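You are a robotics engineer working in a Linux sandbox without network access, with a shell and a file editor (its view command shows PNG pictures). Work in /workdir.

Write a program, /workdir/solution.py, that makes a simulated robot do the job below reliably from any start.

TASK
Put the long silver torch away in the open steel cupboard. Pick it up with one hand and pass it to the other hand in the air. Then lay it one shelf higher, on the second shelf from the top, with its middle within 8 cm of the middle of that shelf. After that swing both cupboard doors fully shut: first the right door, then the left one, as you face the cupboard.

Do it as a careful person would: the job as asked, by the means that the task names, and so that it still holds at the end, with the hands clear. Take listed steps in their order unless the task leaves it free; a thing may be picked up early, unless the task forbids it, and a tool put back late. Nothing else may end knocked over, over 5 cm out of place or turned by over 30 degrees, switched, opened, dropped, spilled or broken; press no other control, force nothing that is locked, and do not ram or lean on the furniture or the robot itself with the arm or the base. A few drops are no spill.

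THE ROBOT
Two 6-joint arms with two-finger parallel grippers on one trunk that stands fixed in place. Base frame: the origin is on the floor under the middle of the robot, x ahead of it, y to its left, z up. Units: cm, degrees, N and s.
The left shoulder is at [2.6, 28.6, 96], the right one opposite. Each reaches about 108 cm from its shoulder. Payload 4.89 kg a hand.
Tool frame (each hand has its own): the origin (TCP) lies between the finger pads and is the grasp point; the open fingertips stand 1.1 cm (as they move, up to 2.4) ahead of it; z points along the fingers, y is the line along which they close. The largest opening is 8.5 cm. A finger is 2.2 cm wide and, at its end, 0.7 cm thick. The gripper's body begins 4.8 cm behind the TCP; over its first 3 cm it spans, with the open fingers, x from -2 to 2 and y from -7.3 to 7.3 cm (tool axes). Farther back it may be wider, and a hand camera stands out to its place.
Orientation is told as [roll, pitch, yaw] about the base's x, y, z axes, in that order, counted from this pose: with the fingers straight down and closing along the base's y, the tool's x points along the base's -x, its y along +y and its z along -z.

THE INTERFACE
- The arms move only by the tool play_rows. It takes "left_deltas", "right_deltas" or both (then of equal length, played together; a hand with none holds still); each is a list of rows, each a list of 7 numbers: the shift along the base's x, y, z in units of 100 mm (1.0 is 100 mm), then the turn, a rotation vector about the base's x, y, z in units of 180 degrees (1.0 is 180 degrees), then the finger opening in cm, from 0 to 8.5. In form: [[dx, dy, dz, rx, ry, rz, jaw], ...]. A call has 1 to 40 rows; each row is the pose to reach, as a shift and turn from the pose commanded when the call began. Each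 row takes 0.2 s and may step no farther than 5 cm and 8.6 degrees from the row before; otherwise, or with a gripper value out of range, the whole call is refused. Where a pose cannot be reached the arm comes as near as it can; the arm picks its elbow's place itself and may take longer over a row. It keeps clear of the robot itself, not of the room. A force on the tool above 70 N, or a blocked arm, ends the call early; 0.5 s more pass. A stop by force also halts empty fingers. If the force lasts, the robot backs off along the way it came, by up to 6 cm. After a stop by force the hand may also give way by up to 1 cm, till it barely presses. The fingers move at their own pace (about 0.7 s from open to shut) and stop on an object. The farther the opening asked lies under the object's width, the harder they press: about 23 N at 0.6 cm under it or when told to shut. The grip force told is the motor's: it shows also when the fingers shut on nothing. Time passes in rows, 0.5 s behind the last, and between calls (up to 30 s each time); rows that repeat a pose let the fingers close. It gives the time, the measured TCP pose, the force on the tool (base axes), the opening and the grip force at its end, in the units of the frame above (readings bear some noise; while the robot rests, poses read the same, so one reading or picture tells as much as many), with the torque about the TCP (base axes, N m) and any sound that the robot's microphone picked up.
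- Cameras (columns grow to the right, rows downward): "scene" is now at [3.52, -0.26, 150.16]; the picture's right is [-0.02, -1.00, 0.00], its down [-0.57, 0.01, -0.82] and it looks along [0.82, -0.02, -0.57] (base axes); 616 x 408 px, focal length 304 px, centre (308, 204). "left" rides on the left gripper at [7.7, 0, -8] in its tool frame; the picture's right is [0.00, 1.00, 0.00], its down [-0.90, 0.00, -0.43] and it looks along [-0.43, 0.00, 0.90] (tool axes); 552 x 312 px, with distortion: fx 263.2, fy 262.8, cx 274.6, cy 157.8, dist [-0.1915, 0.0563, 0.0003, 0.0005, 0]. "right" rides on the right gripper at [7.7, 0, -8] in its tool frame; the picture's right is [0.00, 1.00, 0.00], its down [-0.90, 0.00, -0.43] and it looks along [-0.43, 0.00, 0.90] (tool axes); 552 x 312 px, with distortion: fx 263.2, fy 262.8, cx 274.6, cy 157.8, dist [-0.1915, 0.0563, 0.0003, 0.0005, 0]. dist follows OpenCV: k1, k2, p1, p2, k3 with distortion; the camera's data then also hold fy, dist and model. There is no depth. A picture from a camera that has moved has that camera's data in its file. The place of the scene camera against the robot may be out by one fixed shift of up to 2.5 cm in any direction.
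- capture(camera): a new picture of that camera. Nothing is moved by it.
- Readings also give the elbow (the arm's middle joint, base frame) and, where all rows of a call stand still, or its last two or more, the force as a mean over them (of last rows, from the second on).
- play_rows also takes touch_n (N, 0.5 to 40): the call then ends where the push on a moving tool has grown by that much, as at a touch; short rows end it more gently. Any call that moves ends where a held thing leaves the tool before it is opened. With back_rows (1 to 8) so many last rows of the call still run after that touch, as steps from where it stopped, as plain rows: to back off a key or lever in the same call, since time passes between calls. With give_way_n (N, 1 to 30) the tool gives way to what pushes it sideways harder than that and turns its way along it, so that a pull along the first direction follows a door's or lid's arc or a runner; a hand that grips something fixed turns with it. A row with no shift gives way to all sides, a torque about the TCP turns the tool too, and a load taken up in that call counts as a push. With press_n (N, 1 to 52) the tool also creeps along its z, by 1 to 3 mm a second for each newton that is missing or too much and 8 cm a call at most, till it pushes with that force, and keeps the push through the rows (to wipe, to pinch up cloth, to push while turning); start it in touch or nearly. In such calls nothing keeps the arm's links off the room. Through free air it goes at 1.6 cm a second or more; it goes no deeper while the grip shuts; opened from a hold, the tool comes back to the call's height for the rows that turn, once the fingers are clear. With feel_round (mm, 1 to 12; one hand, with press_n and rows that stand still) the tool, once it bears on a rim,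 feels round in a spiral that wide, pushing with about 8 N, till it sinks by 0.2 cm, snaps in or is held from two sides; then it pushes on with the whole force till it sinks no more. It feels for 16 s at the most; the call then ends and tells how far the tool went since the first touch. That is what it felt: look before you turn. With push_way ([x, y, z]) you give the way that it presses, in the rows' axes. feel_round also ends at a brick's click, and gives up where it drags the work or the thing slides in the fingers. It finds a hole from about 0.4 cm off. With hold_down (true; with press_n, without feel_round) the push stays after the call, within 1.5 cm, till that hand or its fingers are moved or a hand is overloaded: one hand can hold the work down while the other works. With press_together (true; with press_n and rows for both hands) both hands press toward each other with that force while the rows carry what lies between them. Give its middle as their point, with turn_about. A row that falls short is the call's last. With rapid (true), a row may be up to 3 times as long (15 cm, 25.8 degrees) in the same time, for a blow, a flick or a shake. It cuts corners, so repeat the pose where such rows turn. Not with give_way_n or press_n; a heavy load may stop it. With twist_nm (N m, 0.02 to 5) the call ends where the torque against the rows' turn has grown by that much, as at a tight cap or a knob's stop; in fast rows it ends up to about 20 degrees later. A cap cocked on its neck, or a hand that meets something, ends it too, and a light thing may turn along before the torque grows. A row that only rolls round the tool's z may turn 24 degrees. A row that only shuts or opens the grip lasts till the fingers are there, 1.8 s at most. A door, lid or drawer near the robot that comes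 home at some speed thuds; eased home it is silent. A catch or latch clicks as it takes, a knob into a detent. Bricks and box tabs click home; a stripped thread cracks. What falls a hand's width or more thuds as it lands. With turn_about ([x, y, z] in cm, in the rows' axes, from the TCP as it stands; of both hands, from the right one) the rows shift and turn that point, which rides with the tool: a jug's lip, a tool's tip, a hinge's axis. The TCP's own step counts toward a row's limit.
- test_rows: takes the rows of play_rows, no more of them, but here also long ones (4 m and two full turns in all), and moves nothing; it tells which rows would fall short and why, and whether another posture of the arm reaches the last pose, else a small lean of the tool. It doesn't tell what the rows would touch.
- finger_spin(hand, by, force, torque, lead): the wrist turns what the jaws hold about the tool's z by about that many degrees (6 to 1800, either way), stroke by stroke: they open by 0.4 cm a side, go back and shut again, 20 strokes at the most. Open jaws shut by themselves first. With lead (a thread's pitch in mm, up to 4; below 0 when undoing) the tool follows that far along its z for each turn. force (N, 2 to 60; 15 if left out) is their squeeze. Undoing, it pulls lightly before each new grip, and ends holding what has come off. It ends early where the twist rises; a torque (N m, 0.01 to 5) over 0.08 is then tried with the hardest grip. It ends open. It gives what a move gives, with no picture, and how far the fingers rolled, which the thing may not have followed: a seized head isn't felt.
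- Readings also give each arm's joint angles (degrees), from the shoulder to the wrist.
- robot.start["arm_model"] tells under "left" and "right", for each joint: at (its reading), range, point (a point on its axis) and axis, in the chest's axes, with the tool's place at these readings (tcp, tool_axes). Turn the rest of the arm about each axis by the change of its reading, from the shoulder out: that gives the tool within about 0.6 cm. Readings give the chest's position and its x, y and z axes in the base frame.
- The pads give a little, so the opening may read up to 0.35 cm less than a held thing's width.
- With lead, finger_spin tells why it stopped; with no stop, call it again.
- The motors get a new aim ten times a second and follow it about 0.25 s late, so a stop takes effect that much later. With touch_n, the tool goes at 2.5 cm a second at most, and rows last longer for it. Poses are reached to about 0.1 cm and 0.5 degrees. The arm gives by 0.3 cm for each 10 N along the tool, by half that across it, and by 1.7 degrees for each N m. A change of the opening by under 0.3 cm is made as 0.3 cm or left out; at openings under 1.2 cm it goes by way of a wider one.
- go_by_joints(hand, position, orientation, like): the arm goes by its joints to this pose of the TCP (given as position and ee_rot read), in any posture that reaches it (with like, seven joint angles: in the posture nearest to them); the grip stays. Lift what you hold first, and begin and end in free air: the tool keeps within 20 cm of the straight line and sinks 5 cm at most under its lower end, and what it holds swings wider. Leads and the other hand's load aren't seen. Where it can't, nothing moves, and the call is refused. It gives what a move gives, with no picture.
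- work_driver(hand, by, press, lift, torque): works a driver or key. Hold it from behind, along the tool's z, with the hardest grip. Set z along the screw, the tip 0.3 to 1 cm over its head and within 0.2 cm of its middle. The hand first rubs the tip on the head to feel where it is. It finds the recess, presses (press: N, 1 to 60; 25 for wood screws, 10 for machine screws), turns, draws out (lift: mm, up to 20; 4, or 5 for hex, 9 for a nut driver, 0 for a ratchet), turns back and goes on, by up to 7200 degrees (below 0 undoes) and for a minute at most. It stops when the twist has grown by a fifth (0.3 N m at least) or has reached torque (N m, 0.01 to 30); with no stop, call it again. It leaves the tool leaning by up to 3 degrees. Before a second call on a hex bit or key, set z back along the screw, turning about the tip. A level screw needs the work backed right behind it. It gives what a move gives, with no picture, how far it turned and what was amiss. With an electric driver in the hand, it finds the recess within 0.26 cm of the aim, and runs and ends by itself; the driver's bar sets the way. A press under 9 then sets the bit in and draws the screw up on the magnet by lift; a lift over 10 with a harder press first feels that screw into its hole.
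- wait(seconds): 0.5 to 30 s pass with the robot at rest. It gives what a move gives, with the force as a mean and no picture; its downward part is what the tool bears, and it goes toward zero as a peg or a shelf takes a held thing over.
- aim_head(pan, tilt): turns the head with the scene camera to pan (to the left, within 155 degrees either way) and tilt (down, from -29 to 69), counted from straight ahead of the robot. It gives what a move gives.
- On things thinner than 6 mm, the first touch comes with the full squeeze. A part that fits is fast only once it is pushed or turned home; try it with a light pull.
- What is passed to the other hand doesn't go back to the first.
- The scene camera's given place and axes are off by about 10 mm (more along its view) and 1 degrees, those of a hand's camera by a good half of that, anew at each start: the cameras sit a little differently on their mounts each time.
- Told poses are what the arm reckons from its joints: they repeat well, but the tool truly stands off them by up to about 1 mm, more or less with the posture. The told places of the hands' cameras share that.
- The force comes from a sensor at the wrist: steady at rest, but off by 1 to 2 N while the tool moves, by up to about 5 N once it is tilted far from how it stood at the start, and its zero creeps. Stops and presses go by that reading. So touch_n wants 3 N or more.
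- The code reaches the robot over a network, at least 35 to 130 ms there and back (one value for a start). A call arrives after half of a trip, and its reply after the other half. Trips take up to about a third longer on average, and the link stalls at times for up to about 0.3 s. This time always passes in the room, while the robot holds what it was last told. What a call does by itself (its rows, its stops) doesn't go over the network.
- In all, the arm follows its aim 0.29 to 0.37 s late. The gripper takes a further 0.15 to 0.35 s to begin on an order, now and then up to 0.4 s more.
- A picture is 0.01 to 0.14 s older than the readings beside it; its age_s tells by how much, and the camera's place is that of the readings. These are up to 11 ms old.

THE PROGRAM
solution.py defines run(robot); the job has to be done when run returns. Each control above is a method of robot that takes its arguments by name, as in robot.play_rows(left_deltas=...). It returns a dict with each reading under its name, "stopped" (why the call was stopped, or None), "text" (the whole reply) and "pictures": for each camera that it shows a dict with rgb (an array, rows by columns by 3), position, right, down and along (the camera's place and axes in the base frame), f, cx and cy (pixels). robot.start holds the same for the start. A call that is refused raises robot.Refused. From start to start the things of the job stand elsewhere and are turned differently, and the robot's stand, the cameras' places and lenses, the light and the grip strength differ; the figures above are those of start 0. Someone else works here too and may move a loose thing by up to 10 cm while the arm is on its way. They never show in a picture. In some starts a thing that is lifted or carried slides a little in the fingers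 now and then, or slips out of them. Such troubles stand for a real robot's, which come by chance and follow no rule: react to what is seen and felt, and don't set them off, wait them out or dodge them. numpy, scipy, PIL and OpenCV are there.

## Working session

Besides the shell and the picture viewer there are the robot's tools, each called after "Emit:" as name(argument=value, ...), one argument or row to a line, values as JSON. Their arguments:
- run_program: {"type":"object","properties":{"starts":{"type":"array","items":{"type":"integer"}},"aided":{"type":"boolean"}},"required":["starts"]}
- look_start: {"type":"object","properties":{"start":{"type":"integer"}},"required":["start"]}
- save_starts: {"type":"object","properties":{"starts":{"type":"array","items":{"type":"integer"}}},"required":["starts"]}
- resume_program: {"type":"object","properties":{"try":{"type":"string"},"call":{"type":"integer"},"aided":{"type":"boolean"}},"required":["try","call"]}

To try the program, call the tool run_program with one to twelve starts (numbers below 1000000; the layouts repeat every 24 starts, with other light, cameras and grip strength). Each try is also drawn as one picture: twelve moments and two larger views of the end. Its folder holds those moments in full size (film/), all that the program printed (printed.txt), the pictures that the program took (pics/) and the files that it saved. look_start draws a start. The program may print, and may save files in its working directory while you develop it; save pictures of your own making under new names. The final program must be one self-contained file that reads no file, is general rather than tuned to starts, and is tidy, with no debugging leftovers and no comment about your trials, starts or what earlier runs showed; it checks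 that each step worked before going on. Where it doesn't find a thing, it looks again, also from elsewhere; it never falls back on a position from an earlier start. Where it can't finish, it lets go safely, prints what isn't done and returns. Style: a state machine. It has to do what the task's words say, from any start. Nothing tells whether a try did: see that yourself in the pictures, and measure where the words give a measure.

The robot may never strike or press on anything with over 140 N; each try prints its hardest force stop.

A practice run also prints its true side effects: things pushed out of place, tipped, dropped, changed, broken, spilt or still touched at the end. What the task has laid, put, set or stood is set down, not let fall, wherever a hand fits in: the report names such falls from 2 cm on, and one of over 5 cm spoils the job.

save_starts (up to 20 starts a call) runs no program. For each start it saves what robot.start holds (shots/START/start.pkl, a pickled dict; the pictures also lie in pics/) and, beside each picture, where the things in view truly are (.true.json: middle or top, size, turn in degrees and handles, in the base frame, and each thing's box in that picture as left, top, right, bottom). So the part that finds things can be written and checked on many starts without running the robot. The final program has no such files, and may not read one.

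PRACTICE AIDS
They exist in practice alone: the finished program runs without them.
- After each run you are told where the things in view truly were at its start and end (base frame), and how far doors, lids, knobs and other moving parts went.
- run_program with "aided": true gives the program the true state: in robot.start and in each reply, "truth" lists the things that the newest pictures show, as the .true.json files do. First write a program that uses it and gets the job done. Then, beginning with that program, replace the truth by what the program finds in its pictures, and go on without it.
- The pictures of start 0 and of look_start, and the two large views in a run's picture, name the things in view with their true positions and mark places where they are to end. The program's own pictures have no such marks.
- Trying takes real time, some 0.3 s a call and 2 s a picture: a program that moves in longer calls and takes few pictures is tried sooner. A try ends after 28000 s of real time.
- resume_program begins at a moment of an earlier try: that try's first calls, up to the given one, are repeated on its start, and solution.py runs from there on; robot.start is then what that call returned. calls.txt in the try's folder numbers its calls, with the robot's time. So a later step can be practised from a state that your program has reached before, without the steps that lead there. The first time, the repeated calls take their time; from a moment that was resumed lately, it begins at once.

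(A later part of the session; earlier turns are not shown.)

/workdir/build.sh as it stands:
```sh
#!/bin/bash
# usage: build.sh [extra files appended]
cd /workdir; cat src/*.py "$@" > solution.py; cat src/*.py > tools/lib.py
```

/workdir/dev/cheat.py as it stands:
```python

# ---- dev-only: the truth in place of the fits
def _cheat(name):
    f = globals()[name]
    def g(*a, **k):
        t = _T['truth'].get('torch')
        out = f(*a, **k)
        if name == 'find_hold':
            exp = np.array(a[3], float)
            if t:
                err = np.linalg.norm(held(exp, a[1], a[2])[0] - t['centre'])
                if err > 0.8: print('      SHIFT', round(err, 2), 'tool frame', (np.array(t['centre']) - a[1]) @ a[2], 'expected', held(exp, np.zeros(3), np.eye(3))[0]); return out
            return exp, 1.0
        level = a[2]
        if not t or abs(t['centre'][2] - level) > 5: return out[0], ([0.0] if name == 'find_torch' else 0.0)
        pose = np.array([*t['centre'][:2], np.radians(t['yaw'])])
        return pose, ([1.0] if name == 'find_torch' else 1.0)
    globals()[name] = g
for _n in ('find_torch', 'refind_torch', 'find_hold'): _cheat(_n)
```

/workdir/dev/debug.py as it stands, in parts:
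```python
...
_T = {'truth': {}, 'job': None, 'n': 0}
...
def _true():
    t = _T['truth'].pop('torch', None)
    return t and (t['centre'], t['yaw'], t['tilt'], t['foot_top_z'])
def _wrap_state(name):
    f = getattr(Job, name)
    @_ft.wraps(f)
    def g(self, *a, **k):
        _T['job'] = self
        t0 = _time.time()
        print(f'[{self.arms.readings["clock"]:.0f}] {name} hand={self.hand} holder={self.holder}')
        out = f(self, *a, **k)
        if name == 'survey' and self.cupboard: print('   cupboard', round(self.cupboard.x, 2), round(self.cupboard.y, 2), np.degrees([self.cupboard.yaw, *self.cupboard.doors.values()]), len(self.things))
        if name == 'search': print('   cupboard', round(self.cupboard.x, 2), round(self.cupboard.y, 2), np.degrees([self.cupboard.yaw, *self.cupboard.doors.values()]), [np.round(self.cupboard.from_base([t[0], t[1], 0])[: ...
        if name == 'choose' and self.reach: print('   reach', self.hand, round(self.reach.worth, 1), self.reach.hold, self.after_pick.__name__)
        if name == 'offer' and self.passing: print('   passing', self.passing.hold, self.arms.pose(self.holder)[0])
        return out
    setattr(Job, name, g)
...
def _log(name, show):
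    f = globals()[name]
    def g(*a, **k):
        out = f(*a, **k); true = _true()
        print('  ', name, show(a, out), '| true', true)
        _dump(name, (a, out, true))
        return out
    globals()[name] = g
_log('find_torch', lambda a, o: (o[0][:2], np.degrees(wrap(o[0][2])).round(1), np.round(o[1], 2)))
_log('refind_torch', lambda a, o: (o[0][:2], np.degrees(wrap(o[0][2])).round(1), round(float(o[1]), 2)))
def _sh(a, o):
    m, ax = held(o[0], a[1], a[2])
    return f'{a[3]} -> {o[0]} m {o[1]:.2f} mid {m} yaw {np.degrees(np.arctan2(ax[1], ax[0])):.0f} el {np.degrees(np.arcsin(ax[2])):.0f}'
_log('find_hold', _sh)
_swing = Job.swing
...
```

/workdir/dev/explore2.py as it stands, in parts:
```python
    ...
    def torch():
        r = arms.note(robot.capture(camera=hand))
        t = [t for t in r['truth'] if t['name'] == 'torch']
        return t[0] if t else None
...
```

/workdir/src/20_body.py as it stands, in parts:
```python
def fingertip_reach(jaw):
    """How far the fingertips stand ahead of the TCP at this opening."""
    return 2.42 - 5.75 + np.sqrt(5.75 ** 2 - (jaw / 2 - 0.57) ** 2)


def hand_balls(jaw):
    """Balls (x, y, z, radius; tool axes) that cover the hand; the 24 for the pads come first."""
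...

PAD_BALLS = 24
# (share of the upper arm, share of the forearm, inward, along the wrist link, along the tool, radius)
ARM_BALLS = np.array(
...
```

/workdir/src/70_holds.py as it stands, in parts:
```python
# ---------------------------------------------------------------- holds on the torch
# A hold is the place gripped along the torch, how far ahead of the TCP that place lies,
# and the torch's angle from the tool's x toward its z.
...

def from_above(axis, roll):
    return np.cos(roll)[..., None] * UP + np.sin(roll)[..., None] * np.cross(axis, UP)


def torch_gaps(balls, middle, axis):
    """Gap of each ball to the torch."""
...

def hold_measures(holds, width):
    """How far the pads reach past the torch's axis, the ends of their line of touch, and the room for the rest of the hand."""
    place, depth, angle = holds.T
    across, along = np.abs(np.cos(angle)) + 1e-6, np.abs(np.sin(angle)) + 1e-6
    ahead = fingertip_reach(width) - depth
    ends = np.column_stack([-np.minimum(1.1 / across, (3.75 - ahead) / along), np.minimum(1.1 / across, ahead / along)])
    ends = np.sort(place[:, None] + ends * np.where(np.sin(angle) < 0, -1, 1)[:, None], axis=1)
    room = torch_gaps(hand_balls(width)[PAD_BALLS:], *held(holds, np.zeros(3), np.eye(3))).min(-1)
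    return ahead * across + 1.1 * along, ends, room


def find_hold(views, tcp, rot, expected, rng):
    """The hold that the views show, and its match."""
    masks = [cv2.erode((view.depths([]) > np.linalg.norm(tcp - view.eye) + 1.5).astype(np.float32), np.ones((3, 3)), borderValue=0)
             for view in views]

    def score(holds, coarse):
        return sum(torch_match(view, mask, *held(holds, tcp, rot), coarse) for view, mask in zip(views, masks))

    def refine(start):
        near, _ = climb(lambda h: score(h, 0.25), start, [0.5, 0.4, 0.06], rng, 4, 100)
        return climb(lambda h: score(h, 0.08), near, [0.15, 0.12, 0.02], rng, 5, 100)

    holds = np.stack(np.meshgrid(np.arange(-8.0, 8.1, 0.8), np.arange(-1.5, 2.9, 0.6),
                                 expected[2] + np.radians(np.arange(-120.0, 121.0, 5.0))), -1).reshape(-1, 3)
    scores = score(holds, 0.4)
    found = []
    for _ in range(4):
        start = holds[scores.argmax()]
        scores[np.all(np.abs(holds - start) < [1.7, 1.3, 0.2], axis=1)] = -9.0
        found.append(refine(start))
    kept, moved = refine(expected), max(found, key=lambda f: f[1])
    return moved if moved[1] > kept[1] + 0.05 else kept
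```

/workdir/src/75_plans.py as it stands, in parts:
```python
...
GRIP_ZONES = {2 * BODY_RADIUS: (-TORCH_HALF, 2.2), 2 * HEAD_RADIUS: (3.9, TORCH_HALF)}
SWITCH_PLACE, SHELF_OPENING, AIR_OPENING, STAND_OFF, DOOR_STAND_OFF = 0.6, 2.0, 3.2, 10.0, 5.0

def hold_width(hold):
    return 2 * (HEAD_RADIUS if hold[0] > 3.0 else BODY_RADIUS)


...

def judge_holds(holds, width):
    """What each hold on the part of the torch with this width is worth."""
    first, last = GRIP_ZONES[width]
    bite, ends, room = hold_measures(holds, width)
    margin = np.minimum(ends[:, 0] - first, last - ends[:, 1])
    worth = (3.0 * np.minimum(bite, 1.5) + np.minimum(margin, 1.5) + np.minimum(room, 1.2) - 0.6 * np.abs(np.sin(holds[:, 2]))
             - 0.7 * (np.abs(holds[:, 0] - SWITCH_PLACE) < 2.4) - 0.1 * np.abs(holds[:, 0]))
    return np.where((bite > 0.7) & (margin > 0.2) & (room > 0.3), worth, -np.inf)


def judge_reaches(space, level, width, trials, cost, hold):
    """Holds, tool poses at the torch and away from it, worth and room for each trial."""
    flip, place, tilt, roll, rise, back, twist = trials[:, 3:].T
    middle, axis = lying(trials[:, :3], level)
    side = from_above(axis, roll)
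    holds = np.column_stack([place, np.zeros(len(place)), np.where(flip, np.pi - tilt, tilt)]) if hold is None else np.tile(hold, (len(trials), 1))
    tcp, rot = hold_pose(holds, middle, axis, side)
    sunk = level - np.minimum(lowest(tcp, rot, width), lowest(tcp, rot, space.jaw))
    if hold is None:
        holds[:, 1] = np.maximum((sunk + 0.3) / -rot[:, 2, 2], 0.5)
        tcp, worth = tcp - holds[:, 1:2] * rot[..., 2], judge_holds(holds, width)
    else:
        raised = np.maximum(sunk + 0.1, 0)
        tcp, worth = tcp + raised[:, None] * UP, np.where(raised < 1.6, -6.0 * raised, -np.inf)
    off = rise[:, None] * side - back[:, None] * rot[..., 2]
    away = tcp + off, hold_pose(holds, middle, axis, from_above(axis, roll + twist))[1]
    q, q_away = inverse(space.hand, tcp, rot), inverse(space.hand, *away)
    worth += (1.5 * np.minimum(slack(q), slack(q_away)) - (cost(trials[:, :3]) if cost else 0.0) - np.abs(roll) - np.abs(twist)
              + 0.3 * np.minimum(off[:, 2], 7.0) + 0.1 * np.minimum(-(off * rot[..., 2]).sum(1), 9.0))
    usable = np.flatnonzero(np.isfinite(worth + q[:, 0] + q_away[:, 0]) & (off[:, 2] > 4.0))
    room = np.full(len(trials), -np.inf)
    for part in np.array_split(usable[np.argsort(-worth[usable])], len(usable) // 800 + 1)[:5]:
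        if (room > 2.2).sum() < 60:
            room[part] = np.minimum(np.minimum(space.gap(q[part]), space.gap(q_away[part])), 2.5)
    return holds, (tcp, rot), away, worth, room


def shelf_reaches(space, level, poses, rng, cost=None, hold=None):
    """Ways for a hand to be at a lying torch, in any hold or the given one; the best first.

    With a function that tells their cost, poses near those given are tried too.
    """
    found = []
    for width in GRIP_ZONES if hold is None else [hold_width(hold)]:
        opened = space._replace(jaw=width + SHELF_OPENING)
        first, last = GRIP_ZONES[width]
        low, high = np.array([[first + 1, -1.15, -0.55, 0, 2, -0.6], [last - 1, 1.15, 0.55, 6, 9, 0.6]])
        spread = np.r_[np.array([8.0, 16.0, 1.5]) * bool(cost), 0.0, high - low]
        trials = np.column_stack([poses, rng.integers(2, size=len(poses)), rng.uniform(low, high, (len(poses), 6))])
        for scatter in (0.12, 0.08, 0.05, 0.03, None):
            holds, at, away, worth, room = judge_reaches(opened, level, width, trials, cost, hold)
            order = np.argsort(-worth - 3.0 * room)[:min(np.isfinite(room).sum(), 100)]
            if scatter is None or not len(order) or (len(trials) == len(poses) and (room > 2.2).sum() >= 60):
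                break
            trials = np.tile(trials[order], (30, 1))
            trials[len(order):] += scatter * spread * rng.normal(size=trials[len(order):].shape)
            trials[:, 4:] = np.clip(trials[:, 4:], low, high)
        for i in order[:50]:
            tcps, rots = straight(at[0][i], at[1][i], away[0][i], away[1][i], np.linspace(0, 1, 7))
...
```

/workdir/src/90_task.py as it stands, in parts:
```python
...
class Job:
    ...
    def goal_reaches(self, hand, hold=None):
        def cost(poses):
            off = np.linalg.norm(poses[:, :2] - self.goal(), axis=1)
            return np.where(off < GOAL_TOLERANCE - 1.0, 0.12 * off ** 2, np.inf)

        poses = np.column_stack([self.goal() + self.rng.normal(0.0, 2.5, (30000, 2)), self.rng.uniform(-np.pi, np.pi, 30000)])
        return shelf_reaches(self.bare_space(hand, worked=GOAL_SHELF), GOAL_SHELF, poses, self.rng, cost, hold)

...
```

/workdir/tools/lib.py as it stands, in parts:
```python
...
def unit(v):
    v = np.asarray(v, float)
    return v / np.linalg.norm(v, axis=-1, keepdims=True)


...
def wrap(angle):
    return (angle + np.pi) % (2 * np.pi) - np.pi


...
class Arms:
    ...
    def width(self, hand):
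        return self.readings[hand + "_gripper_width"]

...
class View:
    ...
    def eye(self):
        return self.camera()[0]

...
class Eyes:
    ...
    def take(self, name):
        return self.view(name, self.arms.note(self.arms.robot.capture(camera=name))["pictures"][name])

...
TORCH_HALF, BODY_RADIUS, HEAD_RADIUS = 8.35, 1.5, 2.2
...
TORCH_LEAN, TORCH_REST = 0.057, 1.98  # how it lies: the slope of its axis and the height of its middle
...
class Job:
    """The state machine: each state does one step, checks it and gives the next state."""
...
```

```bash
cd /workdir && python - <<'E'
import re
p='src/70_holds.py'; s=open(p).read()
a=s.index('# A hold is the place'); b=s.index('def from_above')
s=s[:a]+'''# A hold is the place along the torch that is nearest to the TCP, the offset of its axis from the TCP,
# and its angle from the tool's x toward the tool's z.

def held(hold, tcp, rot):
    """Middle and axis of the torch in a hand."""
    place, offset, angle = np.moveaxis(np.asarray(hold, float), -1, 0)[..., None]
    axis = np.cos(angle) * rot[..., 0] + np.sin(angle) * rot[..., 2]
    normal = np.cos(angle) * rot[..., 2] - np.sin(angle) * rot[..., 0]
    return tcp + offset * normal - place * axis, axis


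def hold_pose(hold, middle, axis, side):
    """The tool's pose for a hold, with the hand on this side of the torch."""
    place, offset, angle = np.moveaxis(np.asarray(hold, float), -1, 0)[..., None]
    normal = -unit(side - (side * axis).sum(-1, keepdims=True) * axis) * np.sign(np.cos(angle))
    x, z = np.cos(angle) * axis - np.sin(angle) * normal, np.sin(angle) * axis + np.cos(angle) * normal
    return middle + place * axis - offset * normal, np.stack([x, np.cross(z, x), z], -1)


'''+s[b:]
a=s.index('def hold_measures'); b=s.index('def find_hold')
s=s[:a]+'''def pad_touch(holds, width):
    """How far the pads reach past the torch's axis, and the places where their line of touch begins and ends."""
    place, offset, angle = np.moveaxis(np.asarray(holds, float), -1, 0)
    cos, sin, tip = np.cos(angle) + 1e-9, np.sin(angle) + 1e-9, fingertip_reach(width)
    sides = np.sort([(x + offset * sin) / cos for x in (-PAD_HALF, PAD_HALF)], axis=0)
    ends = np.sort([(z - offset * cos) / sin for z in (tip - PAD_LENGTH, tip)], axis=0)
    bite = tip * np.abs(cos) + PAD_HALF * np.abs(sin) - offset * np.sign(cos)
    return bite, place + np.maximum(sides[0], ends[0]), place + np.minimum(sides[1], ends[1])


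'''+s[b:]
s=s.replace("np.arange(-8.0, 8.1, 0.8), np.arange(-1.5, 2.9, 0.6),","np.arange(-9.0, 9.1, 0.8), np.arange(-2.4, 2.5, 0.6),")
open(p,'w').write(s)

p='src/20_body.py'; s=open(p).read()
s=s.replace("PAD_BALLS = 24\n","PAD_BALLS, PAD_HALF, PAD_LENGTH = 24, 1.1, 3.75\n")
open(p,'w').write(s)

p='src/75_plans.py'; s=open(p).read()
a=s.index('def judge_holds'); b=s.index('def judge_reaches')
s=s[:a]+'''def judge_holds(holds, width):
    """What each hold on the part of the torch with this width is worth."""
    bite, first, last = pad_touch(holds, width)
    margin = np.minimum(first - GRIP_ZONES[width][0], GRIP_ZONES[width][1] - last)
    gaps = torch_gaps(hand_balls(width), *held(holds + [0.6, 0.0, 0.0], np.zeros(3), np.eye(3)))
    room = gaps[:, PAD_BALLS:].min(1)
    worth = (4.0 * np.minimum(bite, 2.0) + np.minimum(margin, 1.5) + np.minimum(room, 1.2) - 0.6 * np.abs(np.sin(holds[:, 2]))
             - 0.7 * (last > SWITCH_PLACE - 1.3) * (first < SWITCH_PLACE + 1.3) - 0.3 * np.abs((first + last) / 2 - BALANCE_PLACE))
    return np.where((bite > 1.0) & (margin > 0.2) & (room > 0.3) & (gaps.min(1) > -0.1), worth, -np.inf)


'''+s[b:]
s=s.replace('''        holds[:, 1] = np.maximum((sunk + 0.3) / -rot[:, 2, 2], 0.5)
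        tcp, worth = tcp - holds[:, 1:2] * rot[..., 2], judge_holds(holds, width)
''','''        raised = np.maximum((sunk + clearance) / side[:, 2], -0.5)
        holds[:, 1] = np.where(flip, -raised, raised)
        tcp, worth = tcp + raised[:, None] * side, judge_holds(holds, width)
''')
s=s.replace("def judge_reaches(space, level, width, trials, cost, hold):","def judge_reaches(space, level, width, trials, cost, hold, clearance):")
s=s.replace("def shelf_reaches(space, level, poses, rng, cost=None, hold=None):","def shelf_reaches(space, level, poses, rng, cost=None, hold=None, clearance=0.25):")
s=s.replace("judge_reaches(opened, level, width, trials, cost, hold)","judge_reaches(opened, level, width, trials, cost, hold, clearance)")
s=s.replace("SWITCH_PLACE, SHELF_OPENING, AIR_OPENING, STAND_OFF, DOOR_STAND_OFF = 0.6, 2.0, 3.2, 10.0, 5.0","SWITCH_PLACE, BALANCE_PLACE = 0.6, 1.0\nSHELF_OPENING, AIR_OPENING, STAND_OFF, DOOR_STAND_OFF = 2.0, 3.2, 10.0, 5.0")
s=s.replace("return 2 * (HEAD_RADIUS if hold[0] > 3.0 else BODY_RADIUS)","return 2 * (HEAD_RADIUS if pad_touch(hold, 4.0)[2] > 3.3 else BODY_RADIUS)")
s=s.replace("[[first + 1, -1.15, -0.55, 0, 2, -0.6], [last - 1, 1.15, 0.55, 6, 9, 0.6]]","[[first, -1.15, -0.55, 0, 2, -0.6], [last, 1.15, 0.55, 6, 9, 0.6]]")
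open(p,'w').write(s)
p='src/90_task.py'; s=open(p).read()
s=s.replace("GOAL_SHELF, poses, self.rng, cost, hold)","GOAL_SHELF, poses, self.rng, cost, hold, -0.3)")
open(p,'w').write(s)

p='dev/debug.py'; s=open(p).read()
s=s.replace("def _wrap_state(name):",'''from scipy.optimize import least_squares as _ls
def _true_hold(t, tcp, rot, exp):
    c, yaw, tilt, ft = t
    def res(p):
        m, ax = held(p[:3], tcp, rot); m = m + p[4] * rot[:, 1]
        n = np.cross(ax, rot[:, 1]); up = np.cos(p[3]) * n + np.sin(p[3]) * rot[:, 1]
        x = unit(ax - TORCH_LEAN * up); z = unit(up + TORCH_LEAN * ax); y = np.cross(z, x)
        ext = 16.85 * abs(x[2]) + 4.4 * abs(y[2]) + 4.5 * abs(z[2])
        return np.r_[(m + 0.28 * z - c) / 0.1, wrap(np.arctan2(x[1], x[0]) - np.radians(yaw)) * np.hypot(x[0], x[1]) / 0.015, (np.arccos(z[2]) - np.radians(tilt)) / 0.015,
                     (ext - ft[1] + ft[0]) / 0.15, p[4] / 0.15, (p[:3] - exp) / [3, 2, 0.5]]
    best = min((_ls(res, [exp[0], exp[1], exp[2] + da, r, 0]) for r in np.arange(0.3, 6.2, 1.05) for da in (0, -0.6, 0.6)), key=lambda o: o.cost)
    return best.x[:3], best.cost, best.x[3]
def _hs(h):
    b, f, l = pad_touch(h, hold_width(h)); return f'[{h[0]:.2f} {h[1]:.2f} {np.degrees(h[2]):.0f}|b{b:.1f} {f:.1f}..{l:.1f}]'
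def _wrap_state(name):''')
s=s.replace("self.reach.hold, self.after_pick","_hs(self.reach.hold), self.after_pick").replace("print('   passing', self.passing.hold,","print('   passing', _hs(self.passing.hold),")
s=s.replace("""        out = f(*a, **k); true = _true()
        print('  ', name, show(a, out), '| true', true)
""","""        out = f(*a, **k); true = _true()
        if name == 'find_hold' and true:
            th = _true_hold(true, a[1], a[2], np.array(a[3], float)); true = true + (th[0], th[2])
            print('  ', name, show(a, out), '| true', _hs(th[0]), round(th[1], 1))
        else: print('  ', name, show(a, out), '| true', true)
        _T['last'] = true
""")
a=s.index('def _sh(a, o):'); b=s.index("_log('find_hold'")
s=s[:a]+"def _sh(a, o): return f'{_hs(a[3])} -> {_hs(o[0])} m {np.round(o[1], 2)}'\n"+s[b:]
open(p,'w').write(s)
open('dev/cheat.py','w').write('''
# ---- dev-only: the truth in place of the fits
def _cheat(name):
    f = globals()[name]
    def g(*a, **k):
        out = f(*a, **k); t = _T['last']
        if name == 'find_hold':
            return (t[4] if t else np.array(a[3], float)), 1.0
        level = a[2]
        if not t or abs(t[0][2] - level) > 5: return out[0], ([0.0] if name == 'find_torch' else 0.0)
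        pose = np.array([*t[0][:2], np.radians(t[1])])
        return pose, ([1.0] if name == 'find_torch' else 1.0)
    globals()[name] = g
for _n in ('find_torch', 'refind_torch', 'find_hold'): _cheat(_n)
''')
E
./build.sh dev/debug.py dev/cheat.py; timeout 550 python tools/fake.py 0 0 1 2 3 4 7 19 20 22
```

```text
0 0 OK cpu 17 sim 185 choose approach pick:l offer take_over lay:r shut_door shut_door withdraw
1 0 OK cpu 18 sim 172 choose approach pick:r offer take_over lay:l shut_door shut_door withdraw
2 0 OK cpu 17 sim 178 choose approach pick:l offer take_over lay:r shut_door shut_door withdraw
3 0 OK cpu 15 sim 167 choose approach pick:r offer take_over lay:l shut_door shut_door withdraw
4 0 OK cpu 34 sim 235 choose widen choose approach pick:l relay choose approach pick:r offer take_over lay:l shut_door shut_door withdraw
7 0 OK cpu 38 sim 175 choose approach pick:r offer take_over lay:l shut_door shut_door withdraw
19 0 OK cpu 15 sim 165 choose approach pick:l offer take_over lay:r shut_door shut_door withdraw
20 0 OK cpu 34 sim 226 choose widen choose approach pick:l relay choose approach pick:r offer take_over lay:l shut_door shut_door withdraw
22 0 OK cpu 33 sim 226 choose widen choose approach pick:l relay choose approach pick:r offer take_over lay:l shut_door shut_door withdraw
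```

```bash
cd /workdir && cat >> dev/cheat.py <<'E'
_check = Job.check
def _check2(self, stopped):
    if self.holder:
        h = self.holder; self.eyes.take(h); t = _true()
        if t:
            th = _true_hold(t, *self.arms.pose(h), np.array(self.hold, float))
            print(f'      probe t{self.arms.readings["clock"]:.0f} {h} w{self.arms.width(h):.2f} F{self.arms.readings[h + "_grasp_force"]:.0f}', _hs(self.hold), 'true', _hs(th[0]), round(th[1], 1), t[0])
        else: print('      probe: no torch', self.arms.width(h))
    return _check(self, stopped)
Job.check = _check2
E
./build.sh dev/debug.py dev/cheat.py
```

```text
(no output)
```

Emit:
run_program(
  starts=[24,26,27,28,29,30],
  aided=true,
)

```text
start 24: the program ran to its end; ended at 268 s after 90 calls; force stops 0; side effects: none; picture: runs/011_start24/film.png
truly, at the start (base frame, cm): torch middle [95.4, 2.5, 78.1], turned -75.0 degrees; second supply cupboard shelf top [98.5, 0.0, 110.6], turned -90.0 degrees; right supply cupboard door middle [53.8, -45.2, 92.0], turned to 100.0 degrees (shut 0.0, open 105.0); left supply cupboard door middle [53.8, 45.2, 92.0], turned to 100.0 degrees (shut 0.0, open 105.0); masking tape middle [85.4, 22.1, 116.8], turned -78.0 degrees; masking tape middle [85.4, 22.1, 114.3], turned -78.0 degrees
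truly, at the end (base frame, cm): torch middle [98.4, -0.1, 112.3], turned -171.0 degrees; right supply cupboard door middle [75.7, -21.2, 92.0], turned to -0.0 degrees (shut 0.0, open 105.0); left supply cupboard door middle [75.7, 21.2, 92.0], turned to -0.0 degrees (shut 0.0, open 105.0)
truly, parts that move: right supply cupboard door turns from 0 (shut) to 105 (open) degrees: 100 at the start, 0 to 100 on the way, -0 at the end; left supply cupboard door turns from 0 (shut) to 105 (open) degrees: 100 at the start, -0 to 100 on the way, -0 at the end
1.4 4.4..7.5] m 0.42 | true [6.26 -0.13 -49|b2.4 4.7..8.1] 0.1
      stopped: stopped in row 8 (right hand): the held thing left the tool; the commanded pose is now the measured one | t 121.3 [[-1.1, -7.7, -0.5], [0.4, 1.0, 0.1]]
      probe t121 right w0.00 F18 [6.26 -0.13 -49|b2.4 4.7..8.1] true [4.56 4.37 -38|b-1.8 6.4..2.6] 258.4 [95.8, -5.8, 112.3]
[123] recover hand=right holder=right
[123] search hand=right holder=None
   find_torch (array([95.86, -5.6 ]), np.float64(-168.2), array([0.48])) | true ([95.8, -5.8, 112.3], -171.0, 108, [108.8, 115.7])
   cupboard 98.54 -0.09 [-0.09 99.8  99.52] [[0, 27], [-11, 23], [-3, -19], [-3, -32], [-14, 35]]
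[133] choose hand=right holder=None
   reach right 19.3 [6.50 0.40 -44|b1.9 4.6..7.6] lay
[133] approach hand=right holder=None
   refind_torch (array([96.03, -5.61]), np.float64(-168.3), 0.31) | true ([95.8, -5.8, 112.3], -171.0, 108, [108.8, 115.7])
[146] pick hand=right holder=None
      probe t157 right w4.39 F22 [6.50 0.40 -44|b1.9 4.6..7.6] true [6.55 0.59 -45|b1.7 4.4..7.5] 0.3 [90.4, -6.8, 120.5]
[157] lay hand=right holder=right
      probe t159 right w4.39 F22 [6.50 0.40 -44|b1.9 4.6..7.6] true [6.57 0.55 -45|b1.8 4.5..7.6] 0.4 [92.8, -1.3, 121.5]
   find_hold [6.50 0.40 -44|b1.9 4.6..7.6] -> [8.90 0.83 -45|b1.5 6.7..9.6] m 0.18 | true [6.57 0.55 -45|b1.8 4.5..7.6] 0.4
      probe t164 right w4.39 F21 [6.57 0.55 -45|b1.8 4.5..7.6] true [6.59 0.62 -45|b1.7 4.4..7.5] 0.3 [98.5, -0.1, 113.7]
      stopped: stopped in row 11 (right hand): the force on the tool changed by as much as was asked; the commanded pose now  | t 167.2 [[-1.2, -7.6, -1.1], [0.2, 0.5, 0.1]]
      probe t167 right w4.39 F22 [6.57 0.55 -45|b1.8 4.5..7.6] true [6.56 0.60 -45|b1.7 4.4..7.5] 0.4 [98.4, -0.1, 112.3]
   refind_torch (array([98.6 ,  0.28]), np.float64(-168.0), 0.38) | true ([98.4, -0.1, 112.3], -171.0, 108, [108.8, 115.7])
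[172] shut_door hand=right holder=None
      SOUND heard: click
      stopped: stopped in row 16 (right hand): the force on the tool changed by as much as was asked; the commanded pose now  | t 210.7 [[-1.8, -7.3, -0.6], [-3.5, 1.2, -0.2]]
   swing ('right', 'right') 0.15135255365499845
[213] shut_door hand=right holder=None
      SOUND heard: click
      stopped: stopped in row 16 (left hand): the force on the tool changed by as much as was asked; the commanded pose now l | t 259.7 [[-6.4, -3.1, -1.3], [1.3, -1.3, -1.2]]
   swing ('left', 'left') 0.1623204279613578
[262] withdraw hand=right holder=None

start 26: the program ran to its end; ended at 223 s after 70 calls; force stops 0; side effects: none; picture: runs/011_start26/film.png
truly, at the start (base frame, cm): torch middle [83.0, -2.7, 78.0], turned -25.0 degrees; second supply cupboard shelf top [98.5, 0.0, 110.6], turned -90.0 degrees; right supply cupboard door middle [53.8, -45.2, 92.0], turned to 100.0 degrees (shut 0.0, open 105.0); left supply cupboard door middle [53.8, 45.2, 92.0], turned to 100.0 degrees (shut 0.0, open 105.0)
truly, at the end (base frame, cm): torch middle [98.2, -1.7, 112.7], turned -155.0 degrees; right supply cupboard door middle [75.7, -21.2, 92.0], turned to -0.0 degrees (shut 0.0, open 105.0); left supply cupboard door middle [75.7, 21.2, 92.0], turned to -0.0 degrees (shut 0.0, open 105.0)
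truly, parts that move: right supply cupboard door turns from 0 (shut) to 105 (open) degrees: 100 at the start, 0 to 100.4 on the way, -0 at the end; left supply cupboard door turns from 0 (shut) to 105 (open) degrees: 100 at the start, -0 to 100 on the way, -0 at the end
3])
[41] pick hand=left holder=None
      probe t52 left w2.96 F29 [-2.47 -1.05 154|b1.5 -3.2..-0.7] true [-2.43 -1.15 155|b1.4 -3.1..-0.7] 0.2 [79.4, -0.7, 87.1]
[52] offer hand=left holder=left
      probe t59 left w2.96 F29 [-2.47 -1.05 154|b1.5 -3.2..-0.7] true [-2.39 -1.09 154|b1.5 -3.1..-0.6] 0.1 [64.1, -2.7, 102.0]
      probe t66 left w2.96 F29 [-2.47 -1.05 154|b1.5 -3.2..-0.7] true [-2.40 -1.10 154|b1.5 -3.1..-0.7] 0.1 [64.1, -2.7, 102.0]
   find_hold [-2.47 -1.05 154|b1.5 -3.2..-0.7] -> [-2.64 -1.14 155|b1.5 -3.3..-0.9] m 0.8 | true [-2.40 -1.10 154|b1.5 -3.1..-0.7] 0.1
   passing [6.40 -0.36 217|b2.0 4.7..7.5] [ 62.24  -3.89 100.72]
[68] take_over hand=left holder=left
      probe t82 right w4.35 F28 [6.40 -0.36 217|b2.0 4.7..7.5] true [6.45 -0.47 217|b1.9 4.7..7.5] 0.0 [64.1, -2.7, 101.9]
   find_hold [6.40 -0.36 217|b2.0 4.7..7.5] -> [6.20 -0.49 218|b1.9 4.4..7.2] m 0.74 | true [6.45 -0.47 217|b1.9 4.7..7.5] 0.0
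[84] lay hand=right holder=right
      probe t103 right w4.35 F29 [6.45 -0.47 217|b1.9 4.7..7.5] true [6.44 -0.46 217|b1.9 4.7..7.5] 0.0 [64.2, -2.7, 101.9]
      probe t112 right w4.35 F28 [6.45 -0.47 217|b1.9 4.7..7.5] true [6.42 -0.50 218|b1.9 4.7..7.4] 0.7 [96.6, -2.1, 118.2]
   find_hold [6.45 -0.47 217|b1.9 4.7..7.5] -> [8.70 1.17 262|b2.6 9.1..10.1] m 0.27 | true [6.47 -0.44 218|b2.0 4.7..7.5] 0.6
      probe t117 right w4.35 F28 [6.47 -0.44 218|b2.0 4.7..7.5] true [6.40 -0.34 218|b2.1 4.7..7.5] 0.8 [98.1, -1.7, 114.4]
      stopped: stopped in row 11 (right hand): the force on the tool changed by as much as was asked; the commanded pose now  | t 120.2 [[0.1, 0.0, -2.2], [0.1, 0.7, -0.5]]
      probe t120 right w4.35 F28 [6.47 -0.44 218|b2.0 4.7..7.5] true [6.46 -0.32 218|b2.1 4.8..7.6] 0.5 [98.2, -1.7, 112.8]
   refind_torch (array([98.15, -1.44]), np.float64(-155.1), 0.31) | true ([98.2, -1.7, 112.7], -155.0, 36, [109.5, 115.9])
[125] shut_door hand=right holder=None
      SOUND heard: click
      stopped: stopped in row 16 (right hand): the force on the tool changed by as much as was asked; the commanded pose now  | t 169.3 [[0.1, 0.5, -3.1], [-6.0, 1.1, 1.3]]
   swing ('right', 'right') -0.12040266655867064
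[172] shut_door hand=right holder=None
      SOUND heard: click
      stopped: stopped in row 17 (left hand): the force on the tool changed by as much as was asked; the commanded pose now l | t 215.5 [[-1.0, 3.1, -2.0], [-5.1, 2.0, 1.8]]
   swing ('left', 'left') -0.10171903880098306
[218] withdraw hand=right holder=None

start 27: the program ran to its end; ended at 205 s after 68 calls; force stops 0; side effects: none; picture: runs/011_start27/film.png
truly, at the start (base frame, cm): torch middle [96.9, -25.0, 78.1], turned -124.0 degrees; second supply cupboard shelf top [103.5, -5.0, 110.6], turned -90.0 degrees; right supply cupboard door middle [58.8, -50.2, 92.0], turned to 100.0 degrees (shut 0.0, open 105.0); left supply cupboard door middle [58.8, 40.2, 92.0], turned to 100.0 degrees (shut 0.0, open 105.0)
truly, at the end (base frame, cm): torch middle [100.3, -5.0, 112.6], turned -26.0 degrees; right supply cupboard door middle [80.7, -26.2, 92.0], turned to -0.0 degrees (shut 0.0, open 105.0); left supply cupboard door middle [80.7, 16.2, 92.0], turned to -0.0 degrees (shut 0.0, open 105.0)
truly, parts that move: right supply cupboard door turns from 0 (shut) to 105 (open) degrees: 100 at the start, 0 to 100 on the way, -0 at the end; left supply cupboard door turns from 0 (shut) to 105 (open) degrees: 100 at the start, -0 to 100 on the way, -0 at the end
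[38] pick hand=right holder=None
      probe t48 right w4.20 F29 [5.66 1.18 23|b1.3 5.0..7.4] true [5.78 1.16 24|b1.3 5.1..7.5] 0.2 [96.7, -22.0, 85.5]
[48] offer hand=right holder=right
      probe t58 right w4.20 F29 [5.66 1.18 23|b1.3 5.0..7.4] true [5.83 1.25 20|b1.2 5.1..7.5] 0.1 [70.6, 20.3, 132.6]
      probe t63 right w4.20 F29 [5.66 1.18 23|b1.3 5.0..7.4] true [5.85 1.33 20|b1.1 5.2..7.5] 0.2 [70.6, 20.3, 132.7]
   find_hold [5.66 1.18 23|b1.3 5.0..7.4] -> [6.07 1.35 20|b1.1 5.4..7.7] m 0.73 | true [5.85 1.33 20|b1.1 5.2..7.5] 0.2
   passing [-3.88 -0.53 137|b1.9 -4.9..-1.9] [ 74.97  18.79 128.97]
[65] take_over hand=right holder=right
      probe t78 left w2.96 F29 [-3.88 -0.53 137|b1.9 -4.9..-1.9] true [-3.80 -0.48 137|b2.0 -4.9..-1.8] 0.3 [70.5, 20.3, 132.6]
   find_hold [-3.88 -0.53 137|b1.9 -4.9..-1.9] -> [-4.02 -0.18 135|b2.3 -5.4..-2.3] m 0.53 | true [-3.80 -0.48 137|b2.0 -4.9..-1.8] 0.3
[80] lay hand=left holder=left
      probe t88 left w2.96 F28 [-3.80 -0.48 137|b2.0 -4.9..-1.8] true [-3.79 -0.47 136|b2.0 -4.9..-1.8] 0.1 [70.5, 20.3, 132.6]
      probe t92 left w2.96 F29 [-3.80 -0.48 137|b2.0 -4.9..-1.8] true [-3.85 -0.38 136|b2.1 -5.0..-1.9] 0.5 [96.3, -2.3, 119.6]
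   find_hold [-3.80 -0.48 137|b2.0 -4.9..-1.8] -> [-3.31 -0.40 135|b2.0 -4.5..-1.4] m 0.28 | true [-3.85 -0.38 136|b2.1 -5.0..-1.9] 0.5
      probe t97 left w2.96 F28 [-3.85 -0.38 136|b2.1 -5.0..-1.9] true [-3.87 -0.35 134|b2.1 -5.1..-1.9] 0.4 [100.5, -4.8, 114.6]
      stopped: stopped in row 13 (left hand): the force on the tool changed by as much as was asked; the commanded pose now l | t 99.9 [[2.3, -0.3, 1.4], [0.2, -1.2, 3.4]]
      probe t100 left w2.96 F29 [-3.85 -0.38 136|b2.1 -5.0..-1.9] true [-3.81 -0.35 134|b2.1 -5.0..-1.9] 0.5 [100.4, -4.8, 112.9]
   refind_torch (array([100.65,  -4.87]), np.float64(143.5), 0.22) | true ([100.3, -5.0, 112.6], -26.0, 72, [109.5, 115.6])
[104] shut_door hand=left holder=None
      SOUND heard: click
      stopped: stopped in row 15 (right hand): the force on the tool changed by as much as was asked; the commanded pose now  | t 154.0 [[3.1, 0.9, -1.0], [-4.0, 0.9, -0.6]]
   swing ('right', 'right') 0.1251186019810409
[156] shut_door hand=left holder=None
      SOUND heard: click
      stopped: stopped in row 16 (left hand): the force on the tool changed by as much as was asked; the commanded pose now l | t 196.9 [[-2.3, 0.6, -0.6], [0.5, -1.1, 3.5]]
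   swing ('left', 'left') -0.13457049900150753
[199] withdraw hand=left holder=None

start 28: the program ran to its end; ended at 329 s after 109 calls; force stops 0; side effects: none; picture: runs/011_start28/film.png
truly, at the start (base frame, cm): torch middle [102.5, 23.0, 78.1], turned 143.0 degrees; second supply cupboard shelf top [98.5, 30.0, 110.6], turned -90.0 degrees; right supply cupboard door middle [53.8, -15.2, 92.0], turned to 100.0 degrees (shut 0.0, open 105.0); left supply cupboard door middle [53.8, 75.2, 92.0], turned to 100.0 degrees (shut 0.0, open 105.0)
truly, at the end (base frame, cm): torch middle [97.7, 30.5, 112.3], turned 3.0 degrees; right supply cupboard door middle [75.7, 8.8, 92.0], turned to -0.0 degrees (shut 0.0, open 105.0); left supply cupboard door middle [75.7, 51.2, 92.0], turned to -0.0 degrees (shut 0.0, open 105.0)
truly, parts that move: right supply cupboard door turns from 0 (shut) to 105 (open) degrees: 100 at the start, 0 to 105 on the way, -0 at the end; left supply cupboard door turns from 0 (shut) to 105 (open) degrees: 100 at the start, -0 to 100 on the way, -0 at the end
holder=None
      probe t164 right w4.40 F30 [6.46 -0.23 236|b1.9 4.1..8.1] true [6.53 -0.15 236|b2.0 4.3..8.3] 0.0 [83.9, 16.9, 85.6]
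[164] offer hand=right holder=right
      probe t171 right w4.32 F27 [6.46 -0.23 236|b1.9 4.1..8.1] true [6.50 -0.05 238|b2.0 4.3..8.4] 0.0 [58.2, 24.8, 118.9]
      probe t182 right w4.32 F27 [6.46 -0.23 236|b1.9 4.1..8.1] true [6.48 -0.06 238|b2.0 4.3..8.4] 0.1 [58.2, 24.8, 118.9]
   find_hold [6.46 -0.23 236|b1.9 4.1..8.1] -> [6.51 -0.21 238|b1.9 4.1..8.2] m 1.1 | true [6.48 -0.06 238|b2.0 4.3..8.4] 0.1
   passing [-2.97 -0.46 142|b2.1 -4.0..-1.2] [ 52.84  25.98 115.47]
[184] take_over hand=right holder=right
      probe t197 left w2.92 F30 [-2.97 -0.46 142|b2.1 -4.0..-1.2] true [-2.87 -0.51 143|b2.0 -3.9..-1.1] 0.2 [58.2, 24.7, 118.9]
   find_hold [-2.97 -0.46 142|b2.1 -4.0..-1.2] -> [-2.66 -0.44 141|b2.1 -3.7..-0.9] m 0.85 | true [-2.87 -0.51 143|b2.0 -3.9..-1.1] 0.2
[198] lay hand=left holder=left
      probe t218 left w2.92 F30 [-2.87 -0.51 143|b2.0 -3.9..-1.1] true [-2.87 -0.49 143|b2.0 -3.9..-1.1] 0.2 [58.2, 24.7, 118.9]
      probe t225 left w2.92 F30 [-2.87 -0.51 143|b2.0 -3.9..-1.1] true [-2.83 -0.62 142|b1.9 -3.7..-1.0] 0.0 [92.7, 29.1, 119.8]
   find_hold [-2.87 -0.51 143|b2.0 -3.9..-1.1] -> [-4.34 -3.01 106|b-1.3 2.2..-2.8] m 0.37 | true [-2.83 -0.62 142|b1.9 -3.7..-1.0] 0.0
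      probe t230 left w2.92 F30 [-2.83 -0.62 142|b1.9 -3.7..-1.0] true [-2.83 -0.52 142|b2.0 -3.8..-1.0] 0.0 [97.9, 30.0, 114.4]
      stopped: stopped in row 12 (left hand): the force on the tool changed by as much as was asked; the commanded pose now l | t 232.7 [[1.7, -0.8, 0.4], [3.5, -0.1, -2.6]]
      probe t233 left w2.92 F30 [-2.83 -0.62 142|b1.9 -3.7..-1.0] true [-2.83 -0.54 142|b2.0 -3.8..-1.0] 0.1 [97.9, 30.1, 112.7]
   refind_torch (array([97.41, 30.22]), np.float64(6.6), 0.34) | true ([97.7, 30.5, 112.3], 3.0, 108, [108.8, 115.7])
[237] shut_door hand=left holder=None
      SOUND heard: click
      stopped: stopped in row 16 (right hand): the force on the tool changed by as much as was asked; the commanded pose now  | t 281.1 [[2.7, 0.0, -2.5], [-3.2, 2.2, -0.6]]
   swing ('right', 'right') 0.6429430107551544
[283] shut_door hand=left holder=None
      SOUND heard: click
      stopped: stopped in row 15 (left hand): the force on the tool changed by as much as was asked; the commanded pose now l | t 320.9 [[-3.9, -1.8, -0.5], [-1.1, 0.9, -0.8]]
   swing ('left', 'left') 0.18146313221619007
[323] withdraw hand=left holder=None

start 29: the program ran to its end; ended at 270 s after 88 calls; force stops 0; side effects: none; picture: runs/011_start29/film.png
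truly, at the start (base frame, cm): torch middle [84.4, 0.7, 78.0], turned 14.0 degrees; second supply cupboard shelf top [98.5, 5.0, 110.6], turned -90.0 degrees; right supply cupboard door middle [53.8, -40.2, 92.0], turned to 100.0 degrees (shut 0.0, open 105.0); left supply cupboard door middle [53.8, 50.2, 92.0], turned to 100.0 degrees (shut 0.0, open 105.0)
truly, at the end (base frame, cm): torch middle [98.6, 4.3, 112.7], turned -178.0 degrees; right supply cupboard door middle [75.7, -16.2, 92.0], turned to -0.0 degrees (shut 0.0, open 105.0); left supply cupboard door middle [75.7, 26.2, 92.0], turned to -0.0 degrees (shut 0.0, open 105.0)
truly, parts that move: right supply cupboard door turns from 0 (shut) to 105 (open) degrees: 100 at the start, 0 to 100 on the way, -0 at the end; left supply cupboard door turns from 0 (shut) to 105 (open) degrees: 100 at the start, -0 to 100 on the way, -0 at the end
.51 -1.05 155|b1.5 -3.2..-0.8] true [-2.57 -0.19 149|b2.4 -3.7..-1.2] 0.2 [71.6, -4.6, 120.0]
   find_hold [-2.51 -1.05 155|b1.5 -3.2..-0.8] -> [-2.78 -1.06 156|b1.5 -3.5..-1.1] m 0.69 | true [-2.57 -0.19 149|b2.4 -3.7..-1.2] 0.2
   passing [6.11 0.03 -45|b2.3 4.5..7.6] [ 70.71  -3.46 117.81]
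[102] offer hand=left holder=left
      probe t113 left w2.97 F40 [-2.57 -0.19 149|b2.4 -3.7..-1.2] true [-2.57 -0.19 149|b2.4 -3.7..-1.2] 0.1 [71.6, -4.6, 120.0]
   find_hold [-2.57 -0.19 149|b2.4 -3.7..-1.2] -> [-2.74 -0.99 156|b1.6 -3.5..-1.1] m 0.8 | true [-2.57 -0.19 149|b2.4 -3.7..-1.2] 0.1
   passing [6.37 -0.18 224|b2.2 4.7..7.7] [ 70.71  -3.46 117.81]
[114] take_over hand=left holder=left
      probe t129 right w4.40 F33 [6.37 -0.18 224|b2.2 4.7..7.7] true [6.51 0.02 230|b2.3 4.8..8.2] 1.8 [71.5, -4.8, 119.7]
   find_hold [6.37 -0.18 224|b2.2 4.7..7.7] -> [6.68 0.02 227|b2.3 5.1..8.3] m 0.79 | true [6.51 0.02 230|b2.3 4.8..8.2] 1.8
[130] lay hand=right holder=right
      probe t140 right w4.40 F33 [6.51 0.02 230|b2.3 4.8..8.2] true [6.50 0.03 230|b2.3 4.8..8.2] 1.8 [71.5, -4.8, 119.7]
      probe t151 right w4.35 F32 [6.51 0.02 230|b2.3 4.8..8.2] true [6.48 -0.08 229|b2.2 4.7..8.1] 0.6 [94.2, 4.5, 123.1]
   find_hold [6.51 0.02 230|b2.3 4.8..8.2] -> [6.73 -0.95 225|b1.4 4.6..7.3] m 0.32 | true [6.48 -0.08 229|b2.2 4.7..8.1] 0.6
      probe t156 right w4.35 F32 [6.48 -0.08 229|b2.2 4.7..8.1] true [6.54 -0.05 229|b2.2 4.8..8.2] 0.5 [98.6, 4.5, 114.4]
      stopped: stopped in row 13 (right hand): the force on the tool changed by as much as was asked; the commanded pose now  | t 158.9 [[-1.5, 0.7, -3.3], [0.1, 1.5, 2.6]]
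      probe t159 right w4.35 F33 [6.48 -0.08 229|b2.2 4.7..8.1] true [6.51 -0.09 229|b2.2 4.7..8.1] 0.4 [98.6, 4.5, 112.8]
   refind_torch (array([98.03,  4.29]), np.float64(-179.6), 0.29) | true ([98.6, 4.3, 112.7], -178.0, 36, [109.6, 115.9])
[164] shut_door hand=right holder=None
      SOUND heard: click
      stopped: stopped in row 17 (right hand): the force on the tool changed by as much as was asked; the commanded pose now  | t 213.6 [[-1.4, 0.6, -3.5], [-3.4, -0.2, 2.0]]
   swing ('right', 'right') -0.06481640329927614
[216] shut_door hand=right holder=None
      SOUND heard: click
      stopped: stopped in row 16 (left hand): the force on the tool changed by as much as was asked; the commanded pose now l | t 261.4 [[-6.1, 2.7, -1.1], [-1.1, 3.1, -1.4]]
   swing ('left', 'left') -0.11314347168100836
[264] withdraw hand=right holder=None

start 30: the program ran to its end; ended at 285 s after 88 calls; force stops 0; side effects: none; picture: runs/011_start30/film.png
truly, at the start (base frame, cm): torch middle [96.9, 18.6, 78.1], turned 0.0 degrees; second supply cupboard shelf top [98.5, 10.0, 110.6], turned -90.0 degrees; right supply cupboard door middle [53.8, -35.2, 92.0], turned to 100.0 degrees (shut 0.0, open 105.0); left supply cupboard door middle [53.8, 55.2, 92.0], turned to 100.0 degrees (shut 0.0, open 105.0)
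truly, at the end (base frame, cm): torch middle [95.2, 9.2, 112.1], turned 157.0 degrees; right supply cupboard door middle [75.7, -11.2, 92.0], turned to -0.0 degrees (shut 0.0, open 105.0); left supply cupboard door middle [75.7, 31.2, 92.0], turned to -0.0 degrees (shut 0.0, open 105.0)
truly, parts that move: right supply cupboard door turns from 0 (shut) to 105 (open) degrees: 100 at the start, 0 to 100 on the way, -0 at the end; left supply cupboard door turns from 0 (shut) to 105 (open) degrees: 100 at the start, -0 to 100 on the way, -0 at the end
9.5, 77.4], 6.0, 174, [74.3, 80.5])
[97] pick hand=right holder=None
      probe t108 right w3.01 F34 [-2.93 0.98 37|b1.6 -3.6..-0.8] true [-2.87 1.00 38|b1.5 -3.5..-0.7] 0.0 [84.4, 19.2, 87.6]
[108] offer hand=right holder=right
      probe t116 right w3.01 F34 [-2.93 0.98 37|b1.6 -3.6..-0.8] true [-2.81 1.05 38|b1.5 -3.4..-0.6] 0.3 [63.6, 13.8, 101.0]
      probe t124 right w2.94 F34 [-2.93 0.98 37|b1.6 -3.6..-0.8] true [-2.82 1.02 38|b1.5 -3.4..-0.6] 0.3 [63.6, 13.8, 101.0]
   find_hold [-2.93 0.98 37|b1.6 -3.6..-0.8] -> [-2.59 1.05 37|b1.5 -3.2..-0.4] m 0.9 | true [-2.82 1.02 38|b1.5 -3.4..-0.6] 0.3
   passing [6.12 -0.04 -39|b2.4 4.7..7.6] [60.98 13.2  99.42]
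[126] take_over hand=right holder=right
      probe t140 left w4.35 F34 [6.12 -0.04 -39|b2.4 4.7..7.6] true [6.18 0.10 -38|b2.3 4.7..7.5] 0.3 [63.6, 13.8, 100.9]
   find_hold [6.12 -0.04 -39|b2.4 4.7..7.6] -> [6.43 0.01 -39|b2.4 5.0..7.8] m 0.65 | true [6.18 0.10 -38|b2.3 4.7..7.5] 0.3
[141] lay hand=left holder=left
      probe t166 left w4.35 F33 [6.18 0.10 -38|b2.3 4.7..7.5] true [6.18 0.13 -38|b2.3 4.7..7.5] 0.0 [63.6, 13.8, 100.9]
      probe t172 left w4.35 F33 [6.18 0.10 -38|b2.3 4.7..7.5] true [6.12 0.10 -38|b2.3 4.6..7.4] 0.2 [90.7, 11.0, 121.3]
   find_hold [6.18 0.10 -38|b2.3 4.7..7.5] -> [5.66 -0.61 -32|b3.1 4.7..7.3] m 0.51 | true [6.12 0.06 -39|b2.3 4.7..7.5] 0.2
      probe t177 left w4.35 F34 [6.12 0.06 -39|b2.3 4.7..7.5] true [6.21 0.04 -39|b2.3 4.8..7.6] 0.4 [95.2, 9.2, 114.0]
      stopped: stopped in row 12 (left hand): the force on the tool changed by as much as was asked; the commanded pose now l | t 180.0 [[-0.3, -2.1, 3.2], [-3.5, 0.2, -0.4]]
      probe t180 left w4.35 F33 [6.12 0.06 -39|b2.3 4.7..7.5] true [6.17 0.01 -39|b2.4 4.7..7.6] 0.4 [95.2, 9.2, 112.3]
   refind_torch (array([95.39,  9.28]), np.float64(158.4), 0.26) | true ([95.2, 9.2, 112.1], 157.0, 143, [108.2, 116.1])
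[185] shut_door hand=left holder=None
      SOUND heard: click
      stopped: stopped in row 16 (right hand): the force on the tool changed by as much as was asked; the commanded pose now  | t 229.1 [[-4.5, 1.2, 1.7], [-2.7, 1.5, 2.8]]
   swing ('right', 'right') 0.1363614634537027
[231] shut_door hand=left holder=None
      SOUND heard: click
      stopped: stopped in row 16 (left hand): the force on the tool changed by as much as was asked; the commanded pose now l | t 277.0 [[-6.3, -2.4, 3.0], [-4.1, 0.3, -1.5]]
   swing ('left', 'left') -0.09154984895172157
[279] withdraw hand=left holder=None
```

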